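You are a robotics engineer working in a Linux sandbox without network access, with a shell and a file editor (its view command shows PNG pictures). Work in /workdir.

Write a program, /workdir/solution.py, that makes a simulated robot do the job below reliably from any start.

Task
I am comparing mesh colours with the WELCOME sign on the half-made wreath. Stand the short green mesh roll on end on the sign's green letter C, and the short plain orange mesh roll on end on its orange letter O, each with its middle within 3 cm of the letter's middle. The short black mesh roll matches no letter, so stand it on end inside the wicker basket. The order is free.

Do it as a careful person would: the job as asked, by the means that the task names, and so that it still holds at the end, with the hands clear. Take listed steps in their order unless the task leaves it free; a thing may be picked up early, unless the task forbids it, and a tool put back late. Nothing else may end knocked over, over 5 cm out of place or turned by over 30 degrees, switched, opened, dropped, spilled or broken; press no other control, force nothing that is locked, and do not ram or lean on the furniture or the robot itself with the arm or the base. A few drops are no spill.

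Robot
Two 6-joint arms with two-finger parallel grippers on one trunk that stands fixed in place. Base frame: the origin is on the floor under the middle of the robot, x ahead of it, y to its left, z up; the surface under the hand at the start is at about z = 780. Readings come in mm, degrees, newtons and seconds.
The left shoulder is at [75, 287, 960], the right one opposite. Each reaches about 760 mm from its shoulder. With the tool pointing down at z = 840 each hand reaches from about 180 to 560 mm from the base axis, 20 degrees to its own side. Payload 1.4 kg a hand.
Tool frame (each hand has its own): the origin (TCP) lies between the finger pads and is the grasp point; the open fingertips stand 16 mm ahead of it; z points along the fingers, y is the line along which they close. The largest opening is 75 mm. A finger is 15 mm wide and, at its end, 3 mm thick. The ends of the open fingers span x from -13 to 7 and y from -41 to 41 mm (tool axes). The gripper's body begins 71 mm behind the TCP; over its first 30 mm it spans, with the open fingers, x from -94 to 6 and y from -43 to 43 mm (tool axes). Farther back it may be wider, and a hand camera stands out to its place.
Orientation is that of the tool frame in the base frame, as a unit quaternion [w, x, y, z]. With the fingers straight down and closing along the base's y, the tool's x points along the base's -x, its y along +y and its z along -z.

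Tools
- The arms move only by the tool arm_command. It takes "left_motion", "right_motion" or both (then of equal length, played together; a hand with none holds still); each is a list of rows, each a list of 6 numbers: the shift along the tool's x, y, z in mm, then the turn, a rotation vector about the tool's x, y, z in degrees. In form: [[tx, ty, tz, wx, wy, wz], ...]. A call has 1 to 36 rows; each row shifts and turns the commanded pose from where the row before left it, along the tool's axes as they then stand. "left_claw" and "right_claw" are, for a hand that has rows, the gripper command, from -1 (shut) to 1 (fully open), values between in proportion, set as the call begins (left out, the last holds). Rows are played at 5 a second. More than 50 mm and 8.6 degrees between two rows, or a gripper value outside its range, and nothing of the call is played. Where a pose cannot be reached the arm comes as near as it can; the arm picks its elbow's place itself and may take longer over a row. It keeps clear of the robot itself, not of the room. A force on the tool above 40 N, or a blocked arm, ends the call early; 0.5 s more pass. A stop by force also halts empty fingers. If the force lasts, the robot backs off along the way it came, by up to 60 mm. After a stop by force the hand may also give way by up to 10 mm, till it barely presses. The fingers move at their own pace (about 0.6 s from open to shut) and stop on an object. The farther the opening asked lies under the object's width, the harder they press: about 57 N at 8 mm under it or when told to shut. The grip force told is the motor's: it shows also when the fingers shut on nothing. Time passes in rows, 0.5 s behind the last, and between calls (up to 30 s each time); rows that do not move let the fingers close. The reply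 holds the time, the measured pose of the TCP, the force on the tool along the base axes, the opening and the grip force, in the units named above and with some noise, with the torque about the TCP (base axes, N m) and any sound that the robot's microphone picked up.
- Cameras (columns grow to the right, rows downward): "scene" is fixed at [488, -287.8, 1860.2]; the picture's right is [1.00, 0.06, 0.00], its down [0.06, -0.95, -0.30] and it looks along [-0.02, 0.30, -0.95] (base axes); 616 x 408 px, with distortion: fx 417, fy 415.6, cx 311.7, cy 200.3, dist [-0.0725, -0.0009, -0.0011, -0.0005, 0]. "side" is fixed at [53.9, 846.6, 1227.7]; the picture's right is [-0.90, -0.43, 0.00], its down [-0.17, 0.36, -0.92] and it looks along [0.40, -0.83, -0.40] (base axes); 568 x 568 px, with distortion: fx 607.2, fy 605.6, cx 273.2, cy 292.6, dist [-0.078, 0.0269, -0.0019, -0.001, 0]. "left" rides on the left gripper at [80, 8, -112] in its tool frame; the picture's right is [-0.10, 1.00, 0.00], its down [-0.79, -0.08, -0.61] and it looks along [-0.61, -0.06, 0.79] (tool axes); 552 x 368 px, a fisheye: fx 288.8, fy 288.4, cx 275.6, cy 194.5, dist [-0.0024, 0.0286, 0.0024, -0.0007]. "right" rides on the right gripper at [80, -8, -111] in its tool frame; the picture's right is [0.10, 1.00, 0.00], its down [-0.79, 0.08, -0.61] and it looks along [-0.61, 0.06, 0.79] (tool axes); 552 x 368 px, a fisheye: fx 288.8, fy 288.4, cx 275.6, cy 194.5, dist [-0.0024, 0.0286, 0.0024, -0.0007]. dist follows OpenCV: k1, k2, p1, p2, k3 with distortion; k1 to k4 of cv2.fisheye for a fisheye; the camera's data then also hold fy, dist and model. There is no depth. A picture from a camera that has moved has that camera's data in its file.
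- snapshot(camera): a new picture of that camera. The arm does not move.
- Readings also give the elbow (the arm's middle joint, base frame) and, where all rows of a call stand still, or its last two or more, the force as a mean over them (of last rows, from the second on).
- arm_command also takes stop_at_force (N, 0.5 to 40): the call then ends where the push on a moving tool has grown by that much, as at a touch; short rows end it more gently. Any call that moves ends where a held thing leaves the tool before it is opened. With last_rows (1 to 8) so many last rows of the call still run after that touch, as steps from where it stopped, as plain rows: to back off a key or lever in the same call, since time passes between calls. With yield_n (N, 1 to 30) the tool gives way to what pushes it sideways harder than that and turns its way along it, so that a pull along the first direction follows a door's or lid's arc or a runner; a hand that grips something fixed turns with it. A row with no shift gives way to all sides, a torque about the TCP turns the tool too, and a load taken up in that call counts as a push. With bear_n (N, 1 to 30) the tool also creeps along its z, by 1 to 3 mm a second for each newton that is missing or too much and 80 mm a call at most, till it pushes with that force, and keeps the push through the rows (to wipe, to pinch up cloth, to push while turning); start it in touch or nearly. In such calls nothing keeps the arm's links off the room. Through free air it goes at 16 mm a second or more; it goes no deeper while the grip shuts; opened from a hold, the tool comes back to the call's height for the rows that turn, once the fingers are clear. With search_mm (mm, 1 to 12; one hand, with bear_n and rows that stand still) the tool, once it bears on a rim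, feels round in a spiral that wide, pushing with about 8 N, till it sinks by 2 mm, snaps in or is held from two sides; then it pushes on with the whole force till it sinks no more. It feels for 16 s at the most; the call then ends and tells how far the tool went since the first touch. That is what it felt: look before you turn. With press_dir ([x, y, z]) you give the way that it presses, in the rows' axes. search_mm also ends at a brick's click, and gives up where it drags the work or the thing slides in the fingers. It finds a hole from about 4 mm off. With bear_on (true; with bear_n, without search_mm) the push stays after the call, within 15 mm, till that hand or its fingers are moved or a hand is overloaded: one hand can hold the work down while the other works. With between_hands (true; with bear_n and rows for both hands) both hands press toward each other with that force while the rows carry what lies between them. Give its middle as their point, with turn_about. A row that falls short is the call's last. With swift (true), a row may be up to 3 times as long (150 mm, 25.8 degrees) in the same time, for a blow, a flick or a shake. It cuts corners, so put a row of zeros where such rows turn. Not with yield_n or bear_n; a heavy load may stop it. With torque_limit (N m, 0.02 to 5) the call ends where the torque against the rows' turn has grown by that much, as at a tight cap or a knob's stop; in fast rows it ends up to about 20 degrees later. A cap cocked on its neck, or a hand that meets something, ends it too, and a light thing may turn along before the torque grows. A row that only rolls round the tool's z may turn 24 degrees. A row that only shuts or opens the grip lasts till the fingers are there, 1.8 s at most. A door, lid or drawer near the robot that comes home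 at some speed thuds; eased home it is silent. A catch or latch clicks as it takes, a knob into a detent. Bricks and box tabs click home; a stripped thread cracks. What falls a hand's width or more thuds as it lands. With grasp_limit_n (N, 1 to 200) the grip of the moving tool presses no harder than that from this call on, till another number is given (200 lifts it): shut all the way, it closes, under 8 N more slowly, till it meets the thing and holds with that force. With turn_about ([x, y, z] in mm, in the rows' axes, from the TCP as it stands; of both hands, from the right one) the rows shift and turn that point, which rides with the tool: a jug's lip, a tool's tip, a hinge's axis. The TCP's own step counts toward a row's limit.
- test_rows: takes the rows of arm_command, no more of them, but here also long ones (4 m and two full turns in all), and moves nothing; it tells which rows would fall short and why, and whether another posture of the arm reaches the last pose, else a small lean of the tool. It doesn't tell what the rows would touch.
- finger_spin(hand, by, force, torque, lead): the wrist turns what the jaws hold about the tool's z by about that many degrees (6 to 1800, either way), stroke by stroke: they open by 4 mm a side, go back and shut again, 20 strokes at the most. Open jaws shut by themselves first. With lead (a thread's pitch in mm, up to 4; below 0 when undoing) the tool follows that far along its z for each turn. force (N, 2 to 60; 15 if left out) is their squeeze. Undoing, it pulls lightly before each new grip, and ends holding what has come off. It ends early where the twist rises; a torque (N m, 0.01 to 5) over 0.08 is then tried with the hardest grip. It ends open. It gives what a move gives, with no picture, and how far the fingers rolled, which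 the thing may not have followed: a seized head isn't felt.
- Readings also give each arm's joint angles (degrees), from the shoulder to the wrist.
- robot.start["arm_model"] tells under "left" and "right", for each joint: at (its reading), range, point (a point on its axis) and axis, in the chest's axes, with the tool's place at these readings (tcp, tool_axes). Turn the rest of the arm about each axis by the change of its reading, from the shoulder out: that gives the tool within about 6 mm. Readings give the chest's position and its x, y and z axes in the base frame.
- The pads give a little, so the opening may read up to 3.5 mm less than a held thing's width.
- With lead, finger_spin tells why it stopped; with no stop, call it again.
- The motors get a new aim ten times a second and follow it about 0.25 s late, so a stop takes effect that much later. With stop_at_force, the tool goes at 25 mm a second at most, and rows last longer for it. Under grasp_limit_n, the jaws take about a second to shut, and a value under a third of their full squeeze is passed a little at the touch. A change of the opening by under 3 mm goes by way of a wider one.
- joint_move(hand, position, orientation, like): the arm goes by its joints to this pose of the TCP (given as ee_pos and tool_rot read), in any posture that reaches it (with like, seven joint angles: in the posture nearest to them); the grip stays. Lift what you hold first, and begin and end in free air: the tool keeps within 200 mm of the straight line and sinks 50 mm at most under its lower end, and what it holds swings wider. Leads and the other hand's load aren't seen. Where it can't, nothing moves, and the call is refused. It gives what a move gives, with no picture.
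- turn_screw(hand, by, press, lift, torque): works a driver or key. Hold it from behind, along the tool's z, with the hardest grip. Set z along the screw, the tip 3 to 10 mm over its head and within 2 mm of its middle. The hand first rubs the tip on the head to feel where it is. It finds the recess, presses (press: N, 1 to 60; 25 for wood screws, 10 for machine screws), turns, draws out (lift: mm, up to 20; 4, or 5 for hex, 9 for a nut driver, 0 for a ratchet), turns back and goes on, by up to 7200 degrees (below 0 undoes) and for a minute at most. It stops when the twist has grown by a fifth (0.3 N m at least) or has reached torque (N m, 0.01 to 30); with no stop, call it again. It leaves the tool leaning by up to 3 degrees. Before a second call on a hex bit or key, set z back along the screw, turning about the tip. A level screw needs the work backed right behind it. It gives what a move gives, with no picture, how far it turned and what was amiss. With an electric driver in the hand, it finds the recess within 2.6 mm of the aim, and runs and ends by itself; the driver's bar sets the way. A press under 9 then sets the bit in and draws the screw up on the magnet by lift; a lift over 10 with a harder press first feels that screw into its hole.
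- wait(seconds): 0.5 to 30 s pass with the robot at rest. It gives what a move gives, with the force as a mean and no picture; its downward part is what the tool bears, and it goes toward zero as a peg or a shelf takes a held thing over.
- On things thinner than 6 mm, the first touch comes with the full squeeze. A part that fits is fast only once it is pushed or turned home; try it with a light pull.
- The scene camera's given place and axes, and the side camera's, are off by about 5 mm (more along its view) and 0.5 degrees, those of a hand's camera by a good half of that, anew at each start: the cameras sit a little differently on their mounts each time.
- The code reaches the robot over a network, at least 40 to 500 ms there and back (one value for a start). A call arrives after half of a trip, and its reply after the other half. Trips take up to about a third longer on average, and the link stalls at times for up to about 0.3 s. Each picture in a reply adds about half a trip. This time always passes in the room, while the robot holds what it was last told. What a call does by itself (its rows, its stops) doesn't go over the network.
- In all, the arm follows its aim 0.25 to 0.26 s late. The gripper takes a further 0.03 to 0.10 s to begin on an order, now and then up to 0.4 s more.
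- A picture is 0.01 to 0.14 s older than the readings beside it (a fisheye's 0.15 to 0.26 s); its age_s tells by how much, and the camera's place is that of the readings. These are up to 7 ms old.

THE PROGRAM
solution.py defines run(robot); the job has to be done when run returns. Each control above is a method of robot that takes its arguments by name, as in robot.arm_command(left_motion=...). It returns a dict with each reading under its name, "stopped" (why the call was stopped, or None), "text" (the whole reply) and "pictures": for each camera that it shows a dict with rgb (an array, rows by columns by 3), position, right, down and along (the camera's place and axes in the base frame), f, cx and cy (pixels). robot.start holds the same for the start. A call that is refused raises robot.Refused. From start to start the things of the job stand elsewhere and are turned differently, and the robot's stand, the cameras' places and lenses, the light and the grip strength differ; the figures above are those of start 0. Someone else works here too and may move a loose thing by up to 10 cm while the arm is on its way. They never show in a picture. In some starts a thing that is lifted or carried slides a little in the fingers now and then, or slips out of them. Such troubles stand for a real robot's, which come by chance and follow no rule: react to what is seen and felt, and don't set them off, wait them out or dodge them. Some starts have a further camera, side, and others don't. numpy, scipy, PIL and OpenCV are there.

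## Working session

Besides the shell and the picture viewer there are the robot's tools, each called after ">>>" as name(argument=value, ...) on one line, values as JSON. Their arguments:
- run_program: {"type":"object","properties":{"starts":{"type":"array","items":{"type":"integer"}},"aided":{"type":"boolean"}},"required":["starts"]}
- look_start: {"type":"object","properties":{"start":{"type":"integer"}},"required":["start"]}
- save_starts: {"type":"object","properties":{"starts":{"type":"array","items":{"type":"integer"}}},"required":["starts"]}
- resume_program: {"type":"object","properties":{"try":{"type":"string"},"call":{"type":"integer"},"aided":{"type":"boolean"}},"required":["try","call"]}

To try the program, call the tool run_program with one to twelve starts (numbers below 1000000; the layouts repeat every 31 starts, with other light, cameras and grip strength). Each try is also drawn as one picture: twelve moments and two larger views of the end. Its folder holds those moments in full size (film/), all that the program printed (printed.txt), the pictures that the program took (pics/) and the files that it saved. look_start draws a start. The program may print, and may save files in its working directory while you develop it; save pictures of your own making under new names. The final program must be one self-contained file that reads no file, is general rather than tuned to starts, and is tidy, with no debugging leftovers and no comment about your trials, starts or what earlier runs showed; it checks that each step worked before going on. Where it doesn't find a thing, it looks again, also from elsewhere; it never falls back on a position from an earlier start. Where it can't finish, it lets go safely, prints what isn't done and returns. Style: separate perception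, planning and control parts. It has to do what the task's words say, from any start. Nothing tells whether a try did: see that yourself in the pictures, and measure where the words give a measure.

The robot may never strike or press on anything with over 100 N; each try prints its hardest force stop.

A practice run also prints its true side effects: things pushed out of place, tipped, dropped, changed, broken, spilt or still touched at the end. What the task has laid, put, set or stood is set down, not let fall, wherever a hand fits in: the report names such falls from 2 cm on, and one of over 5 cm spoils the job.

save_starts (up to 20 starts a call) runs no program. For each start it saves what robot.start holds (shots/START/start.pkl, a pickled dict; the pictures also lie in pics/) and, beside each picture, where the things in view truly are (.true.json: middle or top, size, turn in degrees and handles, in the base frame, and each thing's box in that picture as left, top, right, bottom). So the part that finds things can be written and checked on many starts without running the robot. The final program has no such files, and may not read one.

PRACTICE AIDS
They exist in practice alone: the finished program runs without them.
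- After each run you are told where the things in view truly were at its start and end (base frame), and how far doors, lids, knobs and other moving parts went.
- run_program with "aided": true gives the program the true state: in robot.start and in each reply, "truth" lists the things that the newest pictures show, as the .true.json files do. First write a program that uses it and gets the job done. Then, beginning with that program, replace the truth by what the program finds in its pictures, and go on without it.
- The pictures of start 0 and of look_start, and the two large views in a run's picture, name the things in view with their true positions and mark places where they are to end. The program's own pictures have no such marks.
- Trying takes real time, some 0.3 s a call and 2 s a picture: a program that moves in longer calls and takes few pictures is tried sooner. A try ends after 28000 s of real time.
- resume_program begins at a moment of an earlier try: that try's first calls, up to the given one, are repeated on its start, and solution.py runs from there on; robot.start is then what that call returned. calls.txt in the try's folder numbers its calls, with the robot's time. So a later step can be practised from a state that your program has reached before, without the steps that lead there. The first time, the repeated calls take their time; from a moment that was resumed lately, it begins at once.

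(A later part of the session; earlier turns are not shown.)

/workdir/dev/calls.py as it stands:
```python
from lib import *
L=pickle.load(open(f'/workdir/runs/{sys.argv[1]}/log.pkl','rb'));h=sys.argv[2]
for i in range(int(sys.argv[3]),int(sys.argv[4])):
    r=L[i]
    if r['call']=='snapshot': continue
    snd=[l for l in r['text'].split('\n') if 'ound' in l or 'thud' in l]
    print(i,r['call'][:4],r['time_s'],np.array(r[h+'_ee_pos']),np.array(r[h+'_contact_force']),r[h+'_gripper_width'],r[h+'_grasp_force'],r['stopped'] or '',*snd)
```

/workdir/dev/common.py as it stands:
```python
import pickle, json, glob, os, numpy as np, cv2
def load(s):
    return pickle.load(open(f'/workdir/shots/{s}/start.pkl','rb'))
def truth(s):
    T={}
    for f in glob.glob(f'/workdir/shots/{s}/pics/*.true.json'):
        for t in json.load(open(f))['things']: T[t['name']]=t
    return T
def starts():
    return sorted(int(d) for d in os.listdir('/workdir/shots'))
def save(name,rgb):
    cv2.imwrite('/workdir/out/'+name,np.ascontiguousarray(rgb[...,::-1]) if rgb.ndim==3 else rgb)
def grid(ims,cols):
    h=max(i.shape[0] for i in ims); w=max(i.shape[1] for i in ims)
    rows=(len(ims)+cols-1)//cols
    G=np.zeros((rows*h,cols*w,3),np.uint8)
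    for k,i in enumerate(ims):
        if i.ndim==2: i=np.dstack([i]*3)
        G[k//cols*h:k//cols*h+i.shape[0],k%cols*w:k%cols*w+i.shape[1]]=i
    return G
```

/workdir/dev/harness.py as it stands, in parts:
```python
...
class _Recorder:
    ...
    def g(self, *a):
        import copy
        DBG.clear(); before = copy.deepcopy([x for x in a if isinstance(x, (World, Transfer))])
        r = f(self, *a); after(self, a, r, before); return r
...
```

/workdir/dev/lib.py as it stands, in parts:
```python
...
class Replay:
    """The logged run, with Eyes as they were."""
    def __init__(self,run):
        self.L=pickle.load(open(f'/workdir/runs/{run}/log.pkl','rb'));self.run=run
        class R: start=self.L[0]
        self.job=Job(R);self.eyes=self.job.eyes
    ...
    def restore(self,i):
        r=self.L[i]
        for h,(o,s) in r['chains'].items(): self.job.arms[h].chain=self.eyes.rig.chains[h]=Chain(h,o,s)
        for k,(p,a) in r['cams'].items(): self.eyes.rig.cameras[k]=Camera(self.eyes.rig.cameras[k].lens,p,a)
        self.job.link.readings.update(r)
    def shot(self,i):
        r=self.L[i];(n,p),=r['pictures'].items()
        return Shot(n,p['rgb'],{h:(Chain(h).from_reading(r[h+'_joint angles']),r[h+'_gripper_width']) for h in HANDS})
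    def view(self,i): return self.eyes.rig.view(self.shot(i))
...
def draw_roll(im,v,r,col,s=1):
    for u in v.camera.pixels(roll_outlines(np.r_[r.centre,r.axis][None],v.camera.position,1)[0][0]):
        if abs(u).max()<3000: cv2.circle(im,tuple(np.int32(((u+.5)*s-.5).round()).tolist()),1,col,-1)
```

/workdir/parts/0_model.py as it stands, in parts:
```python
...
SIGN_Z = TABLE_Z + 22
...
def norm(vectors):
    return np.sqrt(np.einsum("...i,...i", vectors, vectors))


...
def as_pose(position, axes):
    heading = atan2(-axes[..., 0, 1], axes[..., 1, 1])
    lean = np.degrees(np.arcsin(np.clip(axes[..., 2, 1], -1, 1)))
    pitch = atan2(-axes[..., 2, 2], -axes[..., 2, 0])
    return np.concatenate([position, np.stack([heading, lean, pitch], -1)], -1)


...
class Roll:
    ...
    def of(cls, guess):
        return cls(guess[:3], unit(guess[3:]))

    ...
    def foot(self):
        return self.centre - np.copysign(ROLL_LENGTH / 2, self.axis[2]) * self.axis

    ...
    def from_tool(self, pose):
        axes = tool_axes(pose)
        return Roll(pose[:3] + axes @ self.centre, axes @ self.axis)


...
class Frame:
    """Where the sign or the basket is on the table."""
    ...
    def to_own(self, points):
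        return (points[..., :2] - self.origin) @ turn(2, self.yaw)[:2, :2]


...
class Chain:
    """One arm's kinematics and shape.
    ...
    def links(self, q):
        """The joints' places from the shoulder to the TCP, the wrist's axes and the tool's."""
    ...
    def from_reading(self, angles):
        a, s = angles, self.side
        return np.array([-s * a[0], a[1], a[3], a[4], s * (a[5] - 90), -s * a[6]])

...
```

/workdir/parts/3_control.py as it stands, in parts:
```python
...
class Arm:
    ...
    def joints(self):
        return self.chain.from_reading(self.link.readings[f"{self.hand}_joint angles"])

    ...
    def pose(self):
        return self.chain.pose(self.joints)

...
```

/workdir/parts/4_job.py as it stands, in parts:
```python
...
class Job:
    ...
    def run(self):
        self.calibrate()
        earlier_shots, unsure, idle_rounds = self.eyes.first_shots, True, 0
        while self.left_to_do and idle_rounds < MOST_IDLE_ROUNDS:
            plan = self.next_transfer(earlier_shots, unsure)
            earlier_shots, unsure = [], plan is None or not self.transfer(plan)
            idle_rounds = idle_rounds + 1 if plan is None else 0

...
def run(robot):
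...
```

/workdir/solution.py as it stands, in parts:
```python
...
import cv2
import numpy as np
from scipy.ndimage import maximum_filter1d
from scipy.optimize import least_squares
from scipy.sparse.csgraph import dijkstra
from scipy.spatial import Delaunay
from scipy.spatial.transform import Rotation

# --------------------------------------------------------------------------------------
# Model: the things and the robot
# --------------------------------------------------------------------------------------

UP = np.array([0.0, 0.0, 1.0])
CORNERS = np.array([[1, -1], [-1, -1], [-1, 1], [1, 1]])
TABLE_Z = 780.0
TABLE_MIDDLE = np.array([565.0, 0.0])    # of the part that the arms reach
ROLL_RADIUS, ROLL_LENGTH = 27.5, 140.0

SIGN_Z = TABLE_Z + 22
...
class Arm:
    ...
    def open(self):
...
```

```bash
cd /workdir/dev && python3 calls.py 022_start316 right 69 116 | grep -v wait; python3 calls.py 022_start323 left 163 196 | grep -v wait; grep -e '^19[0-9]' -e '^20[0-9]' -e '^24' ../runs/022_start323/out.txt | cut -c1-230
```

```text
69 arm_ 167.2 [ 430.7 -338.9  939.4] [-0.1 -0.7 -3.9] 54.1 60.0 
72 arm_ 174.3 [ 764.6 -100.4  957.2] [-10.9  -4.4  -0.9] 54.1 59.1 
82 arm_ 184.8 [ 763.8 -100.   962.4] [-15.8  -6.   -1. ] 54.1 59.8 
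90 arm_ 194.4 [766.  -98.8 935.3] [ 8.3  1.7  0.6] 54.1 59.8 
91 arm_ 195.5 [ 762.2 -100.6  936.1] [12.3  3.2 -1.8] 54.1 59.6 
92 arm_ 196.5 [764.  -99.6 958.1] [ 7.2  0.8  0. ] 54.1 59.1 
93 arm_ 197.4 [762.5 -99.8 960.1] [-7.6 -2.2 -1.2] 54.1 59.2 
96 arm_ 200.4 [761.8 -99.6 959.1] [-8.5 -2.4 -1. ] 54.1 59.8 
104 arm_ 209.6 [765.7 -98.5 935.4] [ 12.7   3.3   1.1] 54.1 58.9 
105 arm_ 210.5 [ 761.  -100.8  936.2] [15.7  5.4 -0.8] 54.1 59.1 
106 arm_ 211.4 [ 764.8 -100.5  953.5] [-8.8 -2.2 -0.3] 54.1 59.4 
107 arm_ 213.2 [766.6 -99.1 935.1] [ 6.3  0.7  1.3] 54.1 59.7 
108 arm_ 214.1 [767.4 -98.5 934.8] [ 2.6  1.2  1.8] 54.1 59.3 
109 arm_ 215.0 [769.1 -98.  935.2] [ 7.2  2.8  2.5] 54.1 58.8 
110 arm_ 215.9 [769.4 -98.2 935. ] [ 5.2  1.2  1.9] 54.1 59.5 
111 arm_ 216.8 [766.2 -99.5 935.7] [ 8.7  2.2 -0.5] 54.1 59.0 
114 arm_ 220.4 [765.4 -98.4 933.1] [-0.3 -0.1 -1.6] 75.1 0.0 
115 arm_ 222.9 [ 753.6 -102.5 1000. ] [ 4.7  1.6 -1.5] 75.1 0.1 
163 arm_ 292.1 [ 326.8  115.9  910.6] [-0.4  1.5 -5.7] 54.1 53.1 
166 arm_ 298.8 [ 761.6   38.7  915. ] [-9.8  3.1  0.4] 53.9 51.2 
176 arm_ 308.8 [ 748.    38.4  919.3] [ 0.7  0.3 -2. ] 53.7 49.5 
184 arm_ 316.9 [ 752.6   36.6  907.8] [-2.7  0.7  0.1] 53.7 49.4 
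185 arm_ 318.8 [ 753.4   36.3  898.4] [-14.8   4.8   2.6] 53.7 49.1 
186 arm_ 319.5 [ 753.9   35.8  898.7] [-4.7  1.8  3.1] 53.7 49.1 
187 arm_ 320.4 [ 754.3   36.1  898.9] [-5.   1.8 -0.2] 53.7 49.8 
190 arm_ 323.7 [ 753.8   35.6  898.1] [-0.9  1.1  0. ] 74.6 0.0 
191 arm_ 326.1 [ 743.1   40.2  963.3] [ 3.2 -1.2 -1.6] 74.6 0.1 
194 arm_ 331.7 [  307.1   344.9  1132.6] [ 2.2 -0.3  0.9] 74.6 0.0 
193  close confirm green 0.96 moved 5.3 [-4.5 -0.2  1.6] tilt [-0.2  0.4 -0. ] False
199 survey [] white [ 387.5 -305.   850. ] black [369.8 456.5 855.7] orange [778.4 -53.1 876.7] green [746.7  31.7 873.2] basket [369.  456.2  59.6] sign [771.3  20.8 -84.6] | 1.6 1.6 / 1.8 1.3 1.8 1.8 1.7 / 3.5 1.7 1.6 1.5 3.5 / 
199 PLAN green left 6.6 [743.1  36.  913.1 -36.   -1.9   5.4] [759.3  35.3 912.7 -30.    0.3   4. ] True [-11.  -3.]
205 glance [] white [ 387.5 -305.   850. ] black [369.8 456.5 855.7] orange [778.4 -53.1 876.7] green [746.7  31.7 873.2] basket [369.  456.2  59.6] sign [771.3  20.8 -84.6] | 1.1 1.0 / 1.5 1.5 1.5 1.5 1.5 / 2.9 1.6 1.4 1.8 2.9 / 
207  close pick green 0.72 moved 2.1 [-0.8  0.4  1.3] tilt [-0.2  0.4 -0. ] False
242  close confirm green 0.96 moved 3.2 [-2.   2.1  0.2] tilt [ 0.  -0.1 -0. ] False
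248 survey [] white [ 387.5 -305.   850. ] black [369.8 456.5 855.7] orange [778.4 -53.1 876.7] green [765.4  30.6 877.6] basket [369.  456.2  59.6] sign [771.3  20.8 -84.6] | 1.6 1.6 / 1.8 1.3 1.8 1.8 1.8 / 3.4 1.6 1.5 3.3 3.4 / 
```

```bash
cd /workdir/dev && cat > t_carry.py <<'E'
# height of the carried roll's foot over the sign's top: commanded where it crosses the edge, at the end of the way, and at rest
from lib import *
for d in sorted(sum([glob.glob('/workdir/runs/'+a) for a in sys.argv[1:]],[])):
    R=Replay(os.path.basename(d));L=R.L;o=[]
    for i,r in enumerate(L):
        if 'grip' in r and 'grip' not in L[i-2] and L[i-2]['call']=='arm_command' and 'pick' in L[i-3].get('tag',''):
            R.restore(i);h=L[i+1]['hand'];ch=R.job.arms[h].chain;raw=Chain(h);g=Roll.of(r['grip'])
            w=next(x['world'] for x in L[i::-1] if 'world' in x);S=Frame(**w['sign'])
            j=i+1
            while L[j+1]['call']=='arm_command': j+=1
            P=lambda k:ch.pose(ch.from_reading(L[k][h+'_joint angles']))
            if norm(S.to_own(P(j)[:3]))>120: continue
            pl,_,T=raw.links(L[i+1]['aim']);p=pl[-1];feet=[]
            for k in range(i+1,j+1):
                for row in L[k]['args'][h+'_motion']:
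                    p=p+T@row[:3];T=T@Rotation.from_rotvec(row[3:],degrees=True).as_matrix()
                    feet.append(g.from_tool(ch.pose(raw.joints(as_pose(p,T))[0])).foot)
            feet=np.array(feet);y=S.to_own(feet)[:,1];k=np.argmax(y>-76-27)
            e=next(k for k in range(j,len(L)) if L[k]['args'].get(h+'_claw')==1)
            g2=next(x for x in L[j:] if 'grip' in x)
            piv=np.degrees(np.cross(g.axis,Roll.of(g2['grip']).axis)[1])
            o.append('edge %3.0f cmd %3.0f read %3.0f rest %3.0f pivot %4.1f'%(feet[k,2]-SIGN_Z,feet[-1,2]-SIGN_Z,g.from_tool(P(j+1)).foot[2]-SIGN_Z,g.from_tool(P(e-1)).foot[2]-SIGN_Z,piv))
    print(R.run[9:],' | '.join(o))
E
python3 t_carry.py '020_*' '022_*'
```

```text
300 edge  27 cmd  32 read  35 rest  10 pivot  0.0 | edge  29 cmd  26 read  33 rest  12 pivot  0.0
301 edge  26 cmd   9 read  33 rest   8 pivot  0.0 | edge  30 cmd  30 read  33 rest   5 pivot  0.0
302 edge  24 cmd -10 read  32 rest   4 pivot  0.0 | edge  33 cmd   0 read  31 rest   7 pivot  0.0
303 edge  27 cmd  -3 read  32 rest   7 pivot -6.6 | edge  29 cmd  -2 read  32 rest  12 pivot -5.2
304 edge  30 cmd  23 read  32 rest  11 pivot -1.6 | edge  36 cmd  40 read  33 rest   8 pivot -5.6
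305 edge  25 cmd  -2 read  31 rest   5 pivot  0.0 | edge  22 cmd  12 read  30 rest   7 pivot  0.0
306 edge  25 cmd  -5 read  32 rest   4 pivot  0.0 | edge  30 cmd  28 read  32 rest   9 pivot -4.6
307 edge  23 cmd  10 read  30 rest   3 pivot  0.0 | edge  29 cmd  14 read  41 rest   6 pivot  0.0
308 edge  24 cmd  23 read  35 rest   6 pivot  0.0 | edge  26 cmd  47 read  36 rest  11 pivot  0.0
309 edge  33 cmd  -2 read  32 rest   6 pivot  0.0 | edge  26 cmd -21 read  34 rest   5 pivot  0.0
310 edge  24 cmd   6 read  31 rest   5 pivot -3.8 | edge  24 cmd  42 read  36 rest  11 pivot  0.0
311 edge  30 cmd  30 read  33 rest   5 pivot  0.0 | edge  25 cmd  30 read  33 rest  10 pivot -4.2
312 edge  23 cmd  34 read  32 rest  10 pivot -1.6 | edge  29 cmd  15 read  35 rest   8 pivot -3.0
314 edge  23 cmd  30 read  32 rest   9 pivot -3.0 | edge  24 cmd  15 read  29 rest  10 pivot  0.0
315 edge  28 cmd -12 read  31 rest   2 pivot  0.0 | edge  24 cmd   6 read  31 rest   7 pivot  0.0
316 edge  27 cmd  -3 read  31 rest  10 pivot -6.4 | edge  24 cmd  46 read  33 rest   9 pivot  0.0
317 edge  30 cmd  26 read  32 rest   7 pivot  0.0 | edge  25 cmd  37 read  38 rest  11 pivot  0.0
318 edge  24 cmd   2 read  33 rest   6 pivot -3.4 | edge  26 cmd  46 read  33 rest   8 pivot  0.0
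319 edge  23 cmd  17 read  33 rest  11 pivot  0.0 | edge  23 cmd  -9 read  32 rest   5 pivot  0.0
320 edge  26 cmd  38 read  43 rest   7 pivot  0.0 | edge  30 cmd  32 read  42 rest  12 pivot  0.4
321 edge  27 cmd  -0 read  30 rest   3 pivot  0.0 | edge  28 cmd  -3 read  32 rest   6 pivot  0.0
322 edge  28 cmd  13 read  34 rest   8 pivot  0.0 | edge  32 cmd  16 read  33 rest   7 pivot  0.0
323 edge  25 cmd  20 read  32 rest   6 pivot  0.0 | edge  30 cmd  43 read  32 rest   5 pivot -8.8 | edge  34 cmd  23 read  31 rest   7 pivot  0.0
324 edge  25 cmd  29 read  41 rest   5 pivot  0.0 | edge  25 cmd  21 read  32 rest   7 pivot  0.0
```

```bash
cd /workdir/dev && cat > hv.py <<'E'
from lib import *
ims=[]
for a in sys.argv[1:]:
    run,*idx=a.split(':');R=Replay(run)
    for i in map(int,idx):
        R.restore(i);sh=R.shot(i);v=R.view(i);v.camera=R.eyes.rig.cameras[sh.name];im=sh.rgb.copy()
        draw_roll(im,v,Roll.of(R.L[i]['first_grip']),(0,255,255));draw_roll(im,v,Roll.of(R.L[i]['grip']),(255,255,0));ims.append(im[:,60:500])
        print(run,i,R.L[i]['first_grip']*[1,1,1,100,100,100],R.L[i]['grip']*[1,1,1,100,100,100],R.job.arms[sh.name].pose)
save('cv.png',grid(ims,4))
E
python3 hv.py 022_start323:165:173 022_start316:71:79 020_start303:71:79 020_start310:70:78
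```

```text
022_start323 165 [ 38.5   0.   12.1 -98.4  -0.  -17.6] [ 38.5   0.   12.1 -98.4   0.  -17.6] [319.9 116.3 924.2 -66.1  -1.2  10.1]
022_start323 173 [ 38.5   0.   12.1 -98.4  -0.  -17.6] [ 37.3   0.   13.2 -94.6   0.  -32.4] [755.7  37.4 943.  -30.    0.3   6.7]
022_start316 71 [ 36.5  -0.   17.2 -96.4  -0.  -26.5] [ 36.5   0.   17.2 -96.4   0.  -26.5] [ 426.5 -343.   926.2   -5.9   -0.1   15.5]
022_start316 79 [ 36.5  -0.   17.2 -96.4  -0.  -26.5] [ 37.5   0.   21.  -92.9   0.  -37.1] [ 761.9 -107.3  942.9   18.     0.1   15.5]
020_start303 71 [ 32.4   0.   22.2 -90.5  -0.  -42.5] [ 32.4   0.   22.2 -90.5   0.  -42.5] [ 291.4 -594.5  923.   -54.2   -0.6   26.2]
020_start303 79 [ 32.4   0.   22.2 -90.5  -0.  -42.5] [ 33.1   0.   25.6 -85.    0.  -52.6] [ 759.8 -403.6  943.   -12.1   -0.2   25.3]
020_start310 70 [ 38.3  -0.   13.6 -96.7  -0.  -25.6] [ 38.3   0.   13.6 -96.7   0.  -25.6] [ 462.5 -304.3  923.6    0.2   -0.6   15.7]
020_start310 78 [ 38.3  -0.   13.6 -96.7  -0.  -25.6] [ 39.6   0.   10.9 -94.7   0.  -32. ] [ 768.8 -102.8  943.9   18.1   -0.    15.5]
```

View /workdir/out/cv.png

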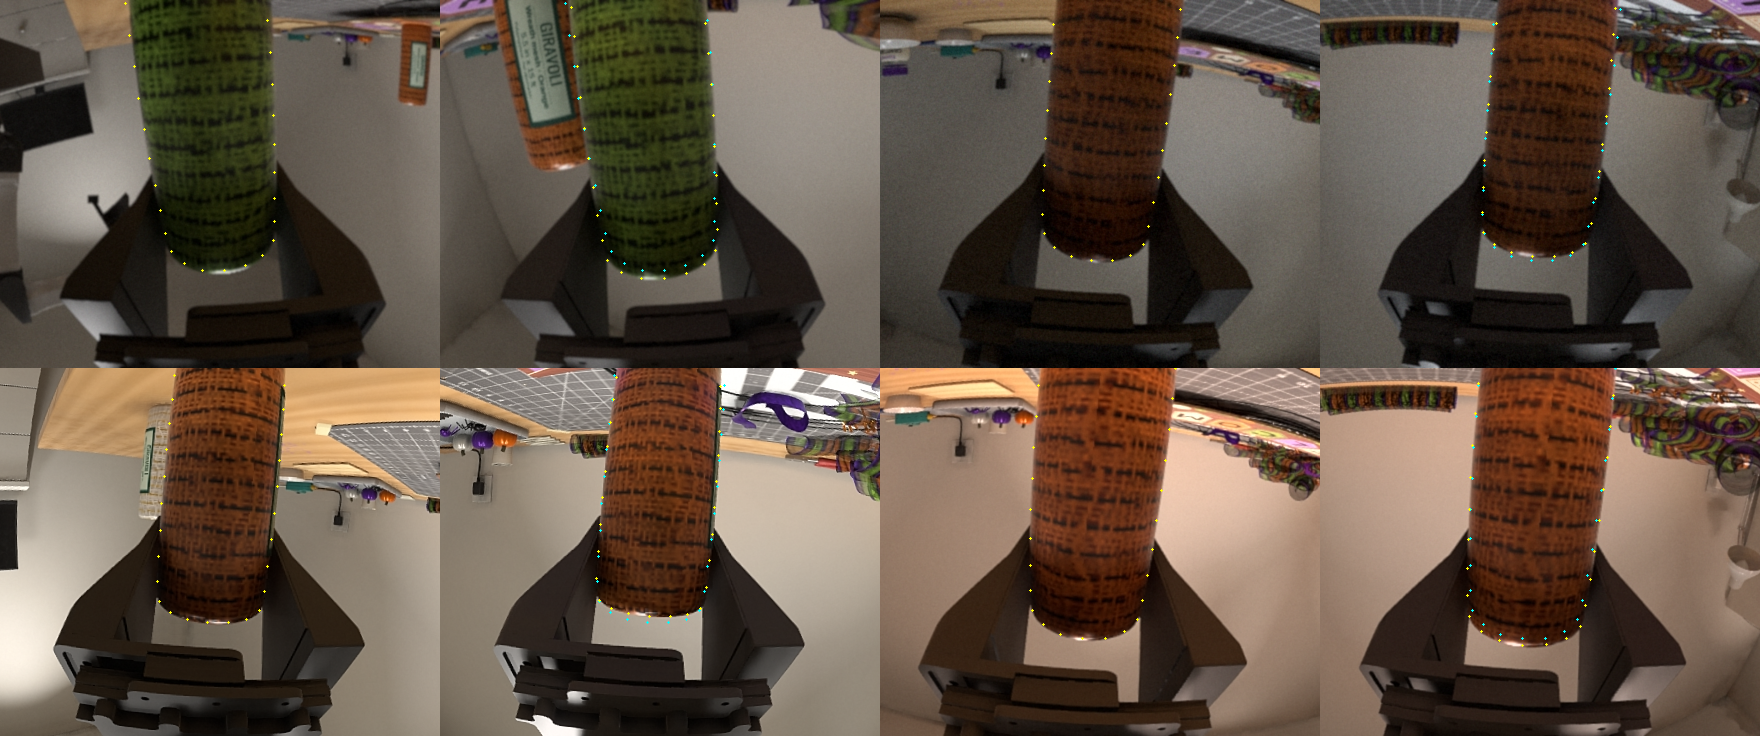

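>>> run_program(starts=[323,316,310], aided=true)

```text
start 323: the program ran to its end; ended at 320 s after 190 calls; force stops 0; side effects: none; picture: runs/023_start323/film.png
truly, at the start (base frame, mm): narrow black mesh roll middle [418.0, 39.0, 850.0], turned 169.0 degrees; basket top [362.0, 459.0, 788.0], turned -116.0 degrees; narrow green mesh roll middle [314.0, 115.0, 850.0], turned -46.0 degrees; welcome sign middle [763.0, 22.0, 801.0], turned -84.0 degrees; narrow orange mesh roll middle [337.0, 17.0, 850.0], turned -91.0 degrees; sign face top [774.0, -99.0, 803.0], turned -85.0 degrees; narrow white mesh roll middle [385.0, -300.0, 850.0], turned -90.0 degrees; curl basket middle [362.0, 459.0, 825.0], turned -116.0 degrees
truly, at the end (base frame, mm): narrow black mesh roll middle [360.0, 453.0, 858.0], turned -161.0 degrees; narrow green mesh roll middle [758.0, 34.0, 873.0], turned -12.0 degrees; welcome sign middle [763.0, 22.0, 801.0], turned -84.0 degrees; narrow orange mesh roll middle [774.0, -47.0, 873.0], turned -134.0 degrees; sign face top [774.0, -99.0, 803.0], turned -85.0 degrees; narrow white mesh roll middle [385.0, -300.0, 850.0], turned -90.0 degrees; curl basket middle [362.0, 459.0, 825.0], turned -116.0 degrees
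Done: all three rolls stand in their places.
cpu 115 s, 82 pictures

start 316: the program ran to its end; ended at 351 s after 194 calls; force stops 0; side effects: none; picture: runs/023_start316/film.png
truly, at the start (base frame, mm): narrow black mesh roll middle [466.0, -73.0, 850.0], turned 14.0 degrees; basket top [392.0, 172.0, 788.0], turned 150.0 degrees; narrow green mesh roll middle [320.0, -145.0, 850.0], turned 179.0 degrees; welcome sign middle [763.0, -28.0, 801.0], turned -84.0 degrees; narrow orange mesh roll middle [439.0, -339.0, 850.0], turned 145.0 degrees; sign face top [775.0, -149.0, 803.0], turned -85.0 degrees; curl basket middle [392.0, 172.0, 825.0], turned 150.0 degrees; narrow white mesh roll middle [385.0, -505.0, 850.0], turned -90.0 degrees
truly, at the end (base frame, mm): narrow black mesh roll middle [390.0, 167.0, 858.0], turned 32.0 degrees; basket top [392.0, 172.0, 788.0], turned 150.0 degrees; narrow green mesh roll middle [758.0, -21.0, 873.0], turned -152.0 degrees; welcome sign middle [763.0, -28.0, 801.0], turned -84.0 degrees; narrow orange mesh roll middle [773.0, -101.0, 873.0], turned 169.0 degrees; sign face top [775.0, -149.0, 803.0], turned -85.0 degrees; narrow white mesh roll middle [385.0, -505.0, 850.0], turned -90.0 degrees; curl basket middle [392.0, 172.0, 825.0], turned 150.0 degrees
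Done: all three rolls stand in their places.
cpu 114 s, 82 pictures

start 310: the program ran to its end; ended at 327 s after 200 calls; force stops 0; side effects: none; picture: runs/023_start310/film.png
truly, at the start (base frame, mm): narrow black mesh roll middle [447.0, -10.0, 850.0], turned -52.0 degrees; basket top [383.0, 313.0, 788.0], turned 109.0 degrees; narrow green mesh roll middle [390.0, -92.0, 850.0], turned 89.0 degrees; welcome sign middle [763.0, -28.0, 801.0], turned -84.0 degrees; narrow orange mesh roll middle [461.0, -304.0, 850.0], turned 127.0 degrees; sign face top [775.0, -149.0, 803.0], turned -85.0 degrees; narrow white mesh roll middle [385.0, -487.0, 850.0], turned -90.0 degrees; curl basket middle [383.0, 313.0, 825.0], turned 109.0 degrees
truly, at the end (base frame, mm): narrow black mesh roll middle [384.0, 308.0, 858.0], turned 44.0 degrees; basket top [383.0, 313.0, 788.0], turned 109.0 degrees; narrow green mesh roll middle [753.0, -17.0, 873.0], turned 115.0 degrees; welcome sign middle [763.0, -28.0, 801.0], turned -84.0 degrees; narrow orange mesh roll middle [773.0, -100.0, 873.0], turned 147.0 degrees; sign face top [775.0, -149.0, 803.0], turned -85.0 degrees; narrow white mesh roll middle [385.0, -487.0, 850.0], turned -90.0 degrees; curl basket middle [383.0, 313.0, 825.0], turned 109.0 degrees
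Done: all three rolls stand in their places.
cpu 124 s, 88 pictures
```

```bash
cd /workdir/dev && cat > t_piv.py <<'E'
from lib import *
for d in sorted(sum([glob.glob('/workdir/runs/'+a) for a in sys.argv[1:]],[])):
    R=Replay(os.path.basename(d));L=R.L;o=[]
    for i,r in enumerate(L):
        if 'grip' in r:
            R.restore(i);h=R.shot(i).name;c=next(x['colour'] for x in L[i::-1] if 'colour' in x)
            if c=='black': continue
            g,g0=Roll.of(r['grip']),Roll.of(r['first_grip']);p=R.job.arms[h].pose;t=r['true'][f'narrow {c} mesh roll']
            tl=lambda g:np.degrees(np.arccos(abs(g.from_tool(p).axis[2])))
            o.append((c[0],np.degrees(np.cross(g0.axis,g.axis)[1]),tl(g0),t['tilt'],t['foot_top_z'][0]))
    if any(abs(x[1])>3 or x[3]>3 for x in o) or '023' in d: print(R.run,' | '.join('%s piv %.0f rigid %.0f true %d z %d'%x for x in o))
E
python3 t_piv.py '016_*' '017_*' '021_*' '023_*'
```

```text
016_start200 o piv 0 rigid 1 true 0 z 812 | o piv 0 rigid 3 true 3 z 842 | o piv 0 rigid 3 true 3 z 802 | g piv 0 rigid 2 true 1 z 810 | g piv 0 rigid 2 true 3 z 829 | g piv 0 rigid 3 true 4 z 802
016_start202 o piv 0 rigid 0 true 0 z 812 | o piv 0 rigid 2 true 1 z 831 | o piv 0 rigid 2 true 2 z 802 | g piv 0 rigid 1 true 1 z 814 | g piv 0 rigid 1 true 3 z 828 | g piv 0 rigid 2 true 4 z 802
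016_start203 g piv 0 rigid 0 true 1 z 809 | g piv 0 rigid 0 true 0 z 840 | g piv -3 rigid 1 true 3 z 802 | o piv 0 rigid 2 true 0 z 813 | o piv -4 rigid 2 true 6 z 830 | o piv -4 rigid 2 true 6 z 830 | o piv -4 rigid 3 true 1 z 825 | o piv -4 rigid 2 true 2 z 803
016_start206 o piv 0 rigid 1 true 0 z 814 | o piv 0 rigid 0 true 1 z 834 | o piv 0 rigid 1 true 1 z 803 | g piv 0 rigid 1 true 0 z 811 | g piv 0 rigid 1 true 1 z 822 | g piv 0 rigid 0 true 1 z 812 | g piv 0 rigid 0 true 1 z 782 | g piv 0 rigid 1 true 1 z 804 | g piv 0 rigid 0 true 1 z 807 | g piv 0 rigid 0 true 1 z 807 | g piv 0 rigid 0 true 1 z 807 | g piv 0 rigid 0 true 0 z 782 | g piv 4 rigid 2 true 1 z 797 | g piv 4 rigid 5 true 7 z 833 | g piv 4 rigid 6 true 8 z 802
016_start211 o piv -4 rigid 1 true 3 z 808 | o piv -4 rigid 0 true 3 z 828 | o piv -4 rigid 0 true 4 z 803 | g piv 0 rigid 1 true 1 z 805 | g piv 0 rigid 1 true 2 z 829 | g piv 0 rigid 2 true 2 z 804
017_start215 g piv 0 rigid 1 true 0 z 811 | g piv 0 rigid 1 true 1 z 831 | g piv 1 rigid 2 true 1 z 803 | o piv 0 rigid 1 true 0 z 811 | o piv 0 rigid 6 true 6 z 826 | o piv 0 rigid 7 true 7 z 802
017_start217 o piv 0 rigid 1 true 1 z 812 | o piv 0 rigid 1 true 1 z 830 | o piv 0 rigid 0 true 2 z 802 | g piv 0 rigid 1 true 1 z 810 | g piv -1 rigid 4 true 4 z 828 | g piv -1 rigid 4 true 3 z 803
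017_start218 o piv 0 rigid 0 true 1 z 814 | o piv 3 rigid 2 true 1 z 830 | o piv 3 rigid 5 true 3 z 802 | g piv 0 rigid 2 true 0 z 813 | g piv -3 rigid 1 true 6 z 827 | g piv -3 rigid 1 true 6 z 803
017_start219 o piv 0 rigid 1 true 1 z 807 | o piv 0 rigid 5 true 5 z 827 | o piv 0 rigid 6 true 5 z 802 | g piv 0 rigid 1 true 0 z 813 | g piv 0 rigid 1 true 1 z 827 | g piv 0 rigid 2 true 2 z 803
017_start221 o piv 0 rigid 2 true 1 z 807 | o piv 1 rigid 2 true 5 z 819 | o piv 1 rigid 2 true 5 z 819 | o piv 1 rigid 2 true 4 z 817 | o piv 1 rigid 3 true 5 z 802 | g piv 0 rigid 2 true 1 z 807 | g piv 0 rigid 0 true 2 z 829 | g piv 0 rigid 0 true 2 z 829 | g piv 0 rigid 1 true 1 z 819 | g piv 0 rigid 0 true 2 z 803
017_start223 o piv 0 rigid 1 true 0 z 813 | o piv 0 rigid 0 true 1 z 828 | o piv 0 rigid 0 true 0 z 803 | g piv 0 rigid 1 true 1 z 807 | g piv 0 rigid 4 true 4 z 826 | g piv 0 rigid 5 true 5 z 802
021_start303 o piv 0 rigid 1 true 0 z 810 | o piv -4 rigid 1 true 3 z 826 | o piv -4 rigid 1 true 3 z 826 | o piv -4 rigid 2 true 2 z 829 | o piv -4 rigid 1 true 2 z 803 | g piv 0 rigid 2 true 1 z 813 | g piv -2 rigid 0 true 3 z 822 | g piv -2 rigid 1 true 2 z 803
023_start310 o piv 0 rigid 1 true 1 z 811 | o piv -1 rigid 1 true 0 z 813 | o piv -1 rigid 1 true 0 z 813 | o piv -1 rigid 3 true 2 z 813 | o piv -1 rigid 0 true 0 z 803 | g piv 0 rigid 1 true 1 z 807 | g piv 0 rigid 4 true 4 z 830 | g piv 0 rigid 4 true 4 z 803
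023_start316 o piv 0 rigid 1 true 0 z 813 | o piv 0 rigid 1 true 2 z 825 | o piv 0 rigid 0 true 1 z 803 | g piv 0 rigid 1 true 1 z 808 | g piv 0 rigid 2 true 2 z 829 | g piv 0 rigid 3 true 3 z 802
023_start323 o piv 1 rigid 0 true 1 z 809 | o piv 1 rigid 3 true 3 z 830 | o piv 1 rigid 3 true 3 z 803 | g piv 0 rigid 1 true 0 z 813 | g piv -6 rigid 2 true 8 z 832 | g piv -6 rigid 1 true 7 z 802
```

```bash
cd /workdir/dev && cat > mkrep.py <<'E'
from lib import *
run,i,mode=sys.argv[1],int(sys.argv[2]),sys.argv[3]
L=pickle.load(open(f'/workdir/runs/{run}/log.pkl','rb'));h=L[i]['hand'];rows=L[i]['args'][h+'_motion']
open('/workdir/solution.py','w').write(f'''
import numpy as np
from scipy.spatial.transform import Rotation
ROWS={rows!r}
def show(robot,r):
    s=robot.snapshot(camera="{h}")
    t=min((t for t in s["truth"] if "narrow" in t["name"]),key=lambda t:np.linalg.norm(np.subtract(t["centre"],r["{h}_ee_pos"])))
    print(r["{h}_ee_pos"],r["{h}_contact_force"],r["{h}_joint angles"],t["centre"],t["tilt"],t["foot_top_z"][0])
def run(robot):
    r=robot.wait(seconds=0.5);show(robot,r)
    if "{mode}"=="high":
        T=Rotation.from_quat(np.roll(r["{h}_tool_rot"],-1)).as_matrix()
        show(robot,robot.arm_command({h}_motion=[[*(T.T@[0,0,10]),0,0,0]]*3))
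    n=2 if "{mode}"=="pieces" else 99
    for k in range(0,len(ROWS),n): show(robot,robot.arm_command({h}_motion=ROWS[k:k+n]))
    show(robot,robot.wait(seconds=0.5))
''');print(len(rows))
E
grep -e hold -e PLAN ../runs/023_start323/out.txt | tail -4; sed -n 160,166p ../runs/023_start323/calls.txt | cut -c1-100
```

```text
145 PLAN green left 8.3 [314.8 121.1 890.2 -66.    0.4  10. ] [754.6  36.6 913.3 -30.    0.6   6. ] True [-11.  -3.]
166  hold [0. 0. 0.] best [0. 0. 0.] 0.98 old 0.98
174  hold [-0.6 -2.6 -6.4] best [-0.6 -2.6 -6.4] 0.84 old 0.23
180  hold [-0.6 -2.6 -6.4] best [-0.6 -2.2 -6.4] 0.84 old 0.84
160 284.6 s snapshot
161 286.2 s arm_command
162 287.3 s wait
163 287.4 s snapshot
164 289.2 s arm_command
165 290.3 s wait
166 290.4 s snapshot
```

```bash
cd /workdir && ls && wc -l parts/* && cat build.sh && grep -n DBG parts/*
```

```text
build.sh
dev
out
parts
parts_v1
parts_v2
pics
runs
shots
solution.py
start0
  305 parts/0_model.py
  174 parts/1a_view.py
  316 parts/1b_things.py
  146 parts/1c_eyes.py
  382 parts/2_planning.py
  148 parts/3_control.py
  206 parts/4_job.py
 1677 total
#!/bin/bash
cd /workdir; cat parts/*.py "$@" > solution.py; python3 -c "import solution"; wc -l solution.py
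parts/1a_view.py:171:    DBG.append([(0, score), (0, search_sign(views, world.sign)[0])])
parts/1b_things.py:53:    DBG.append(found)
parts/1b_things.py:56:        DBG[-1] = found + [(near, near_score)]
parts/1b_things.py:172:    DBG.append([(xy, scores.max()), (scores, enough)])
parts/1b_things.py:240:    DBG.append(known_mean(inside - outside)[0])
parts/1b_things.py:284:        DBG.append((best, score, old_score))
```

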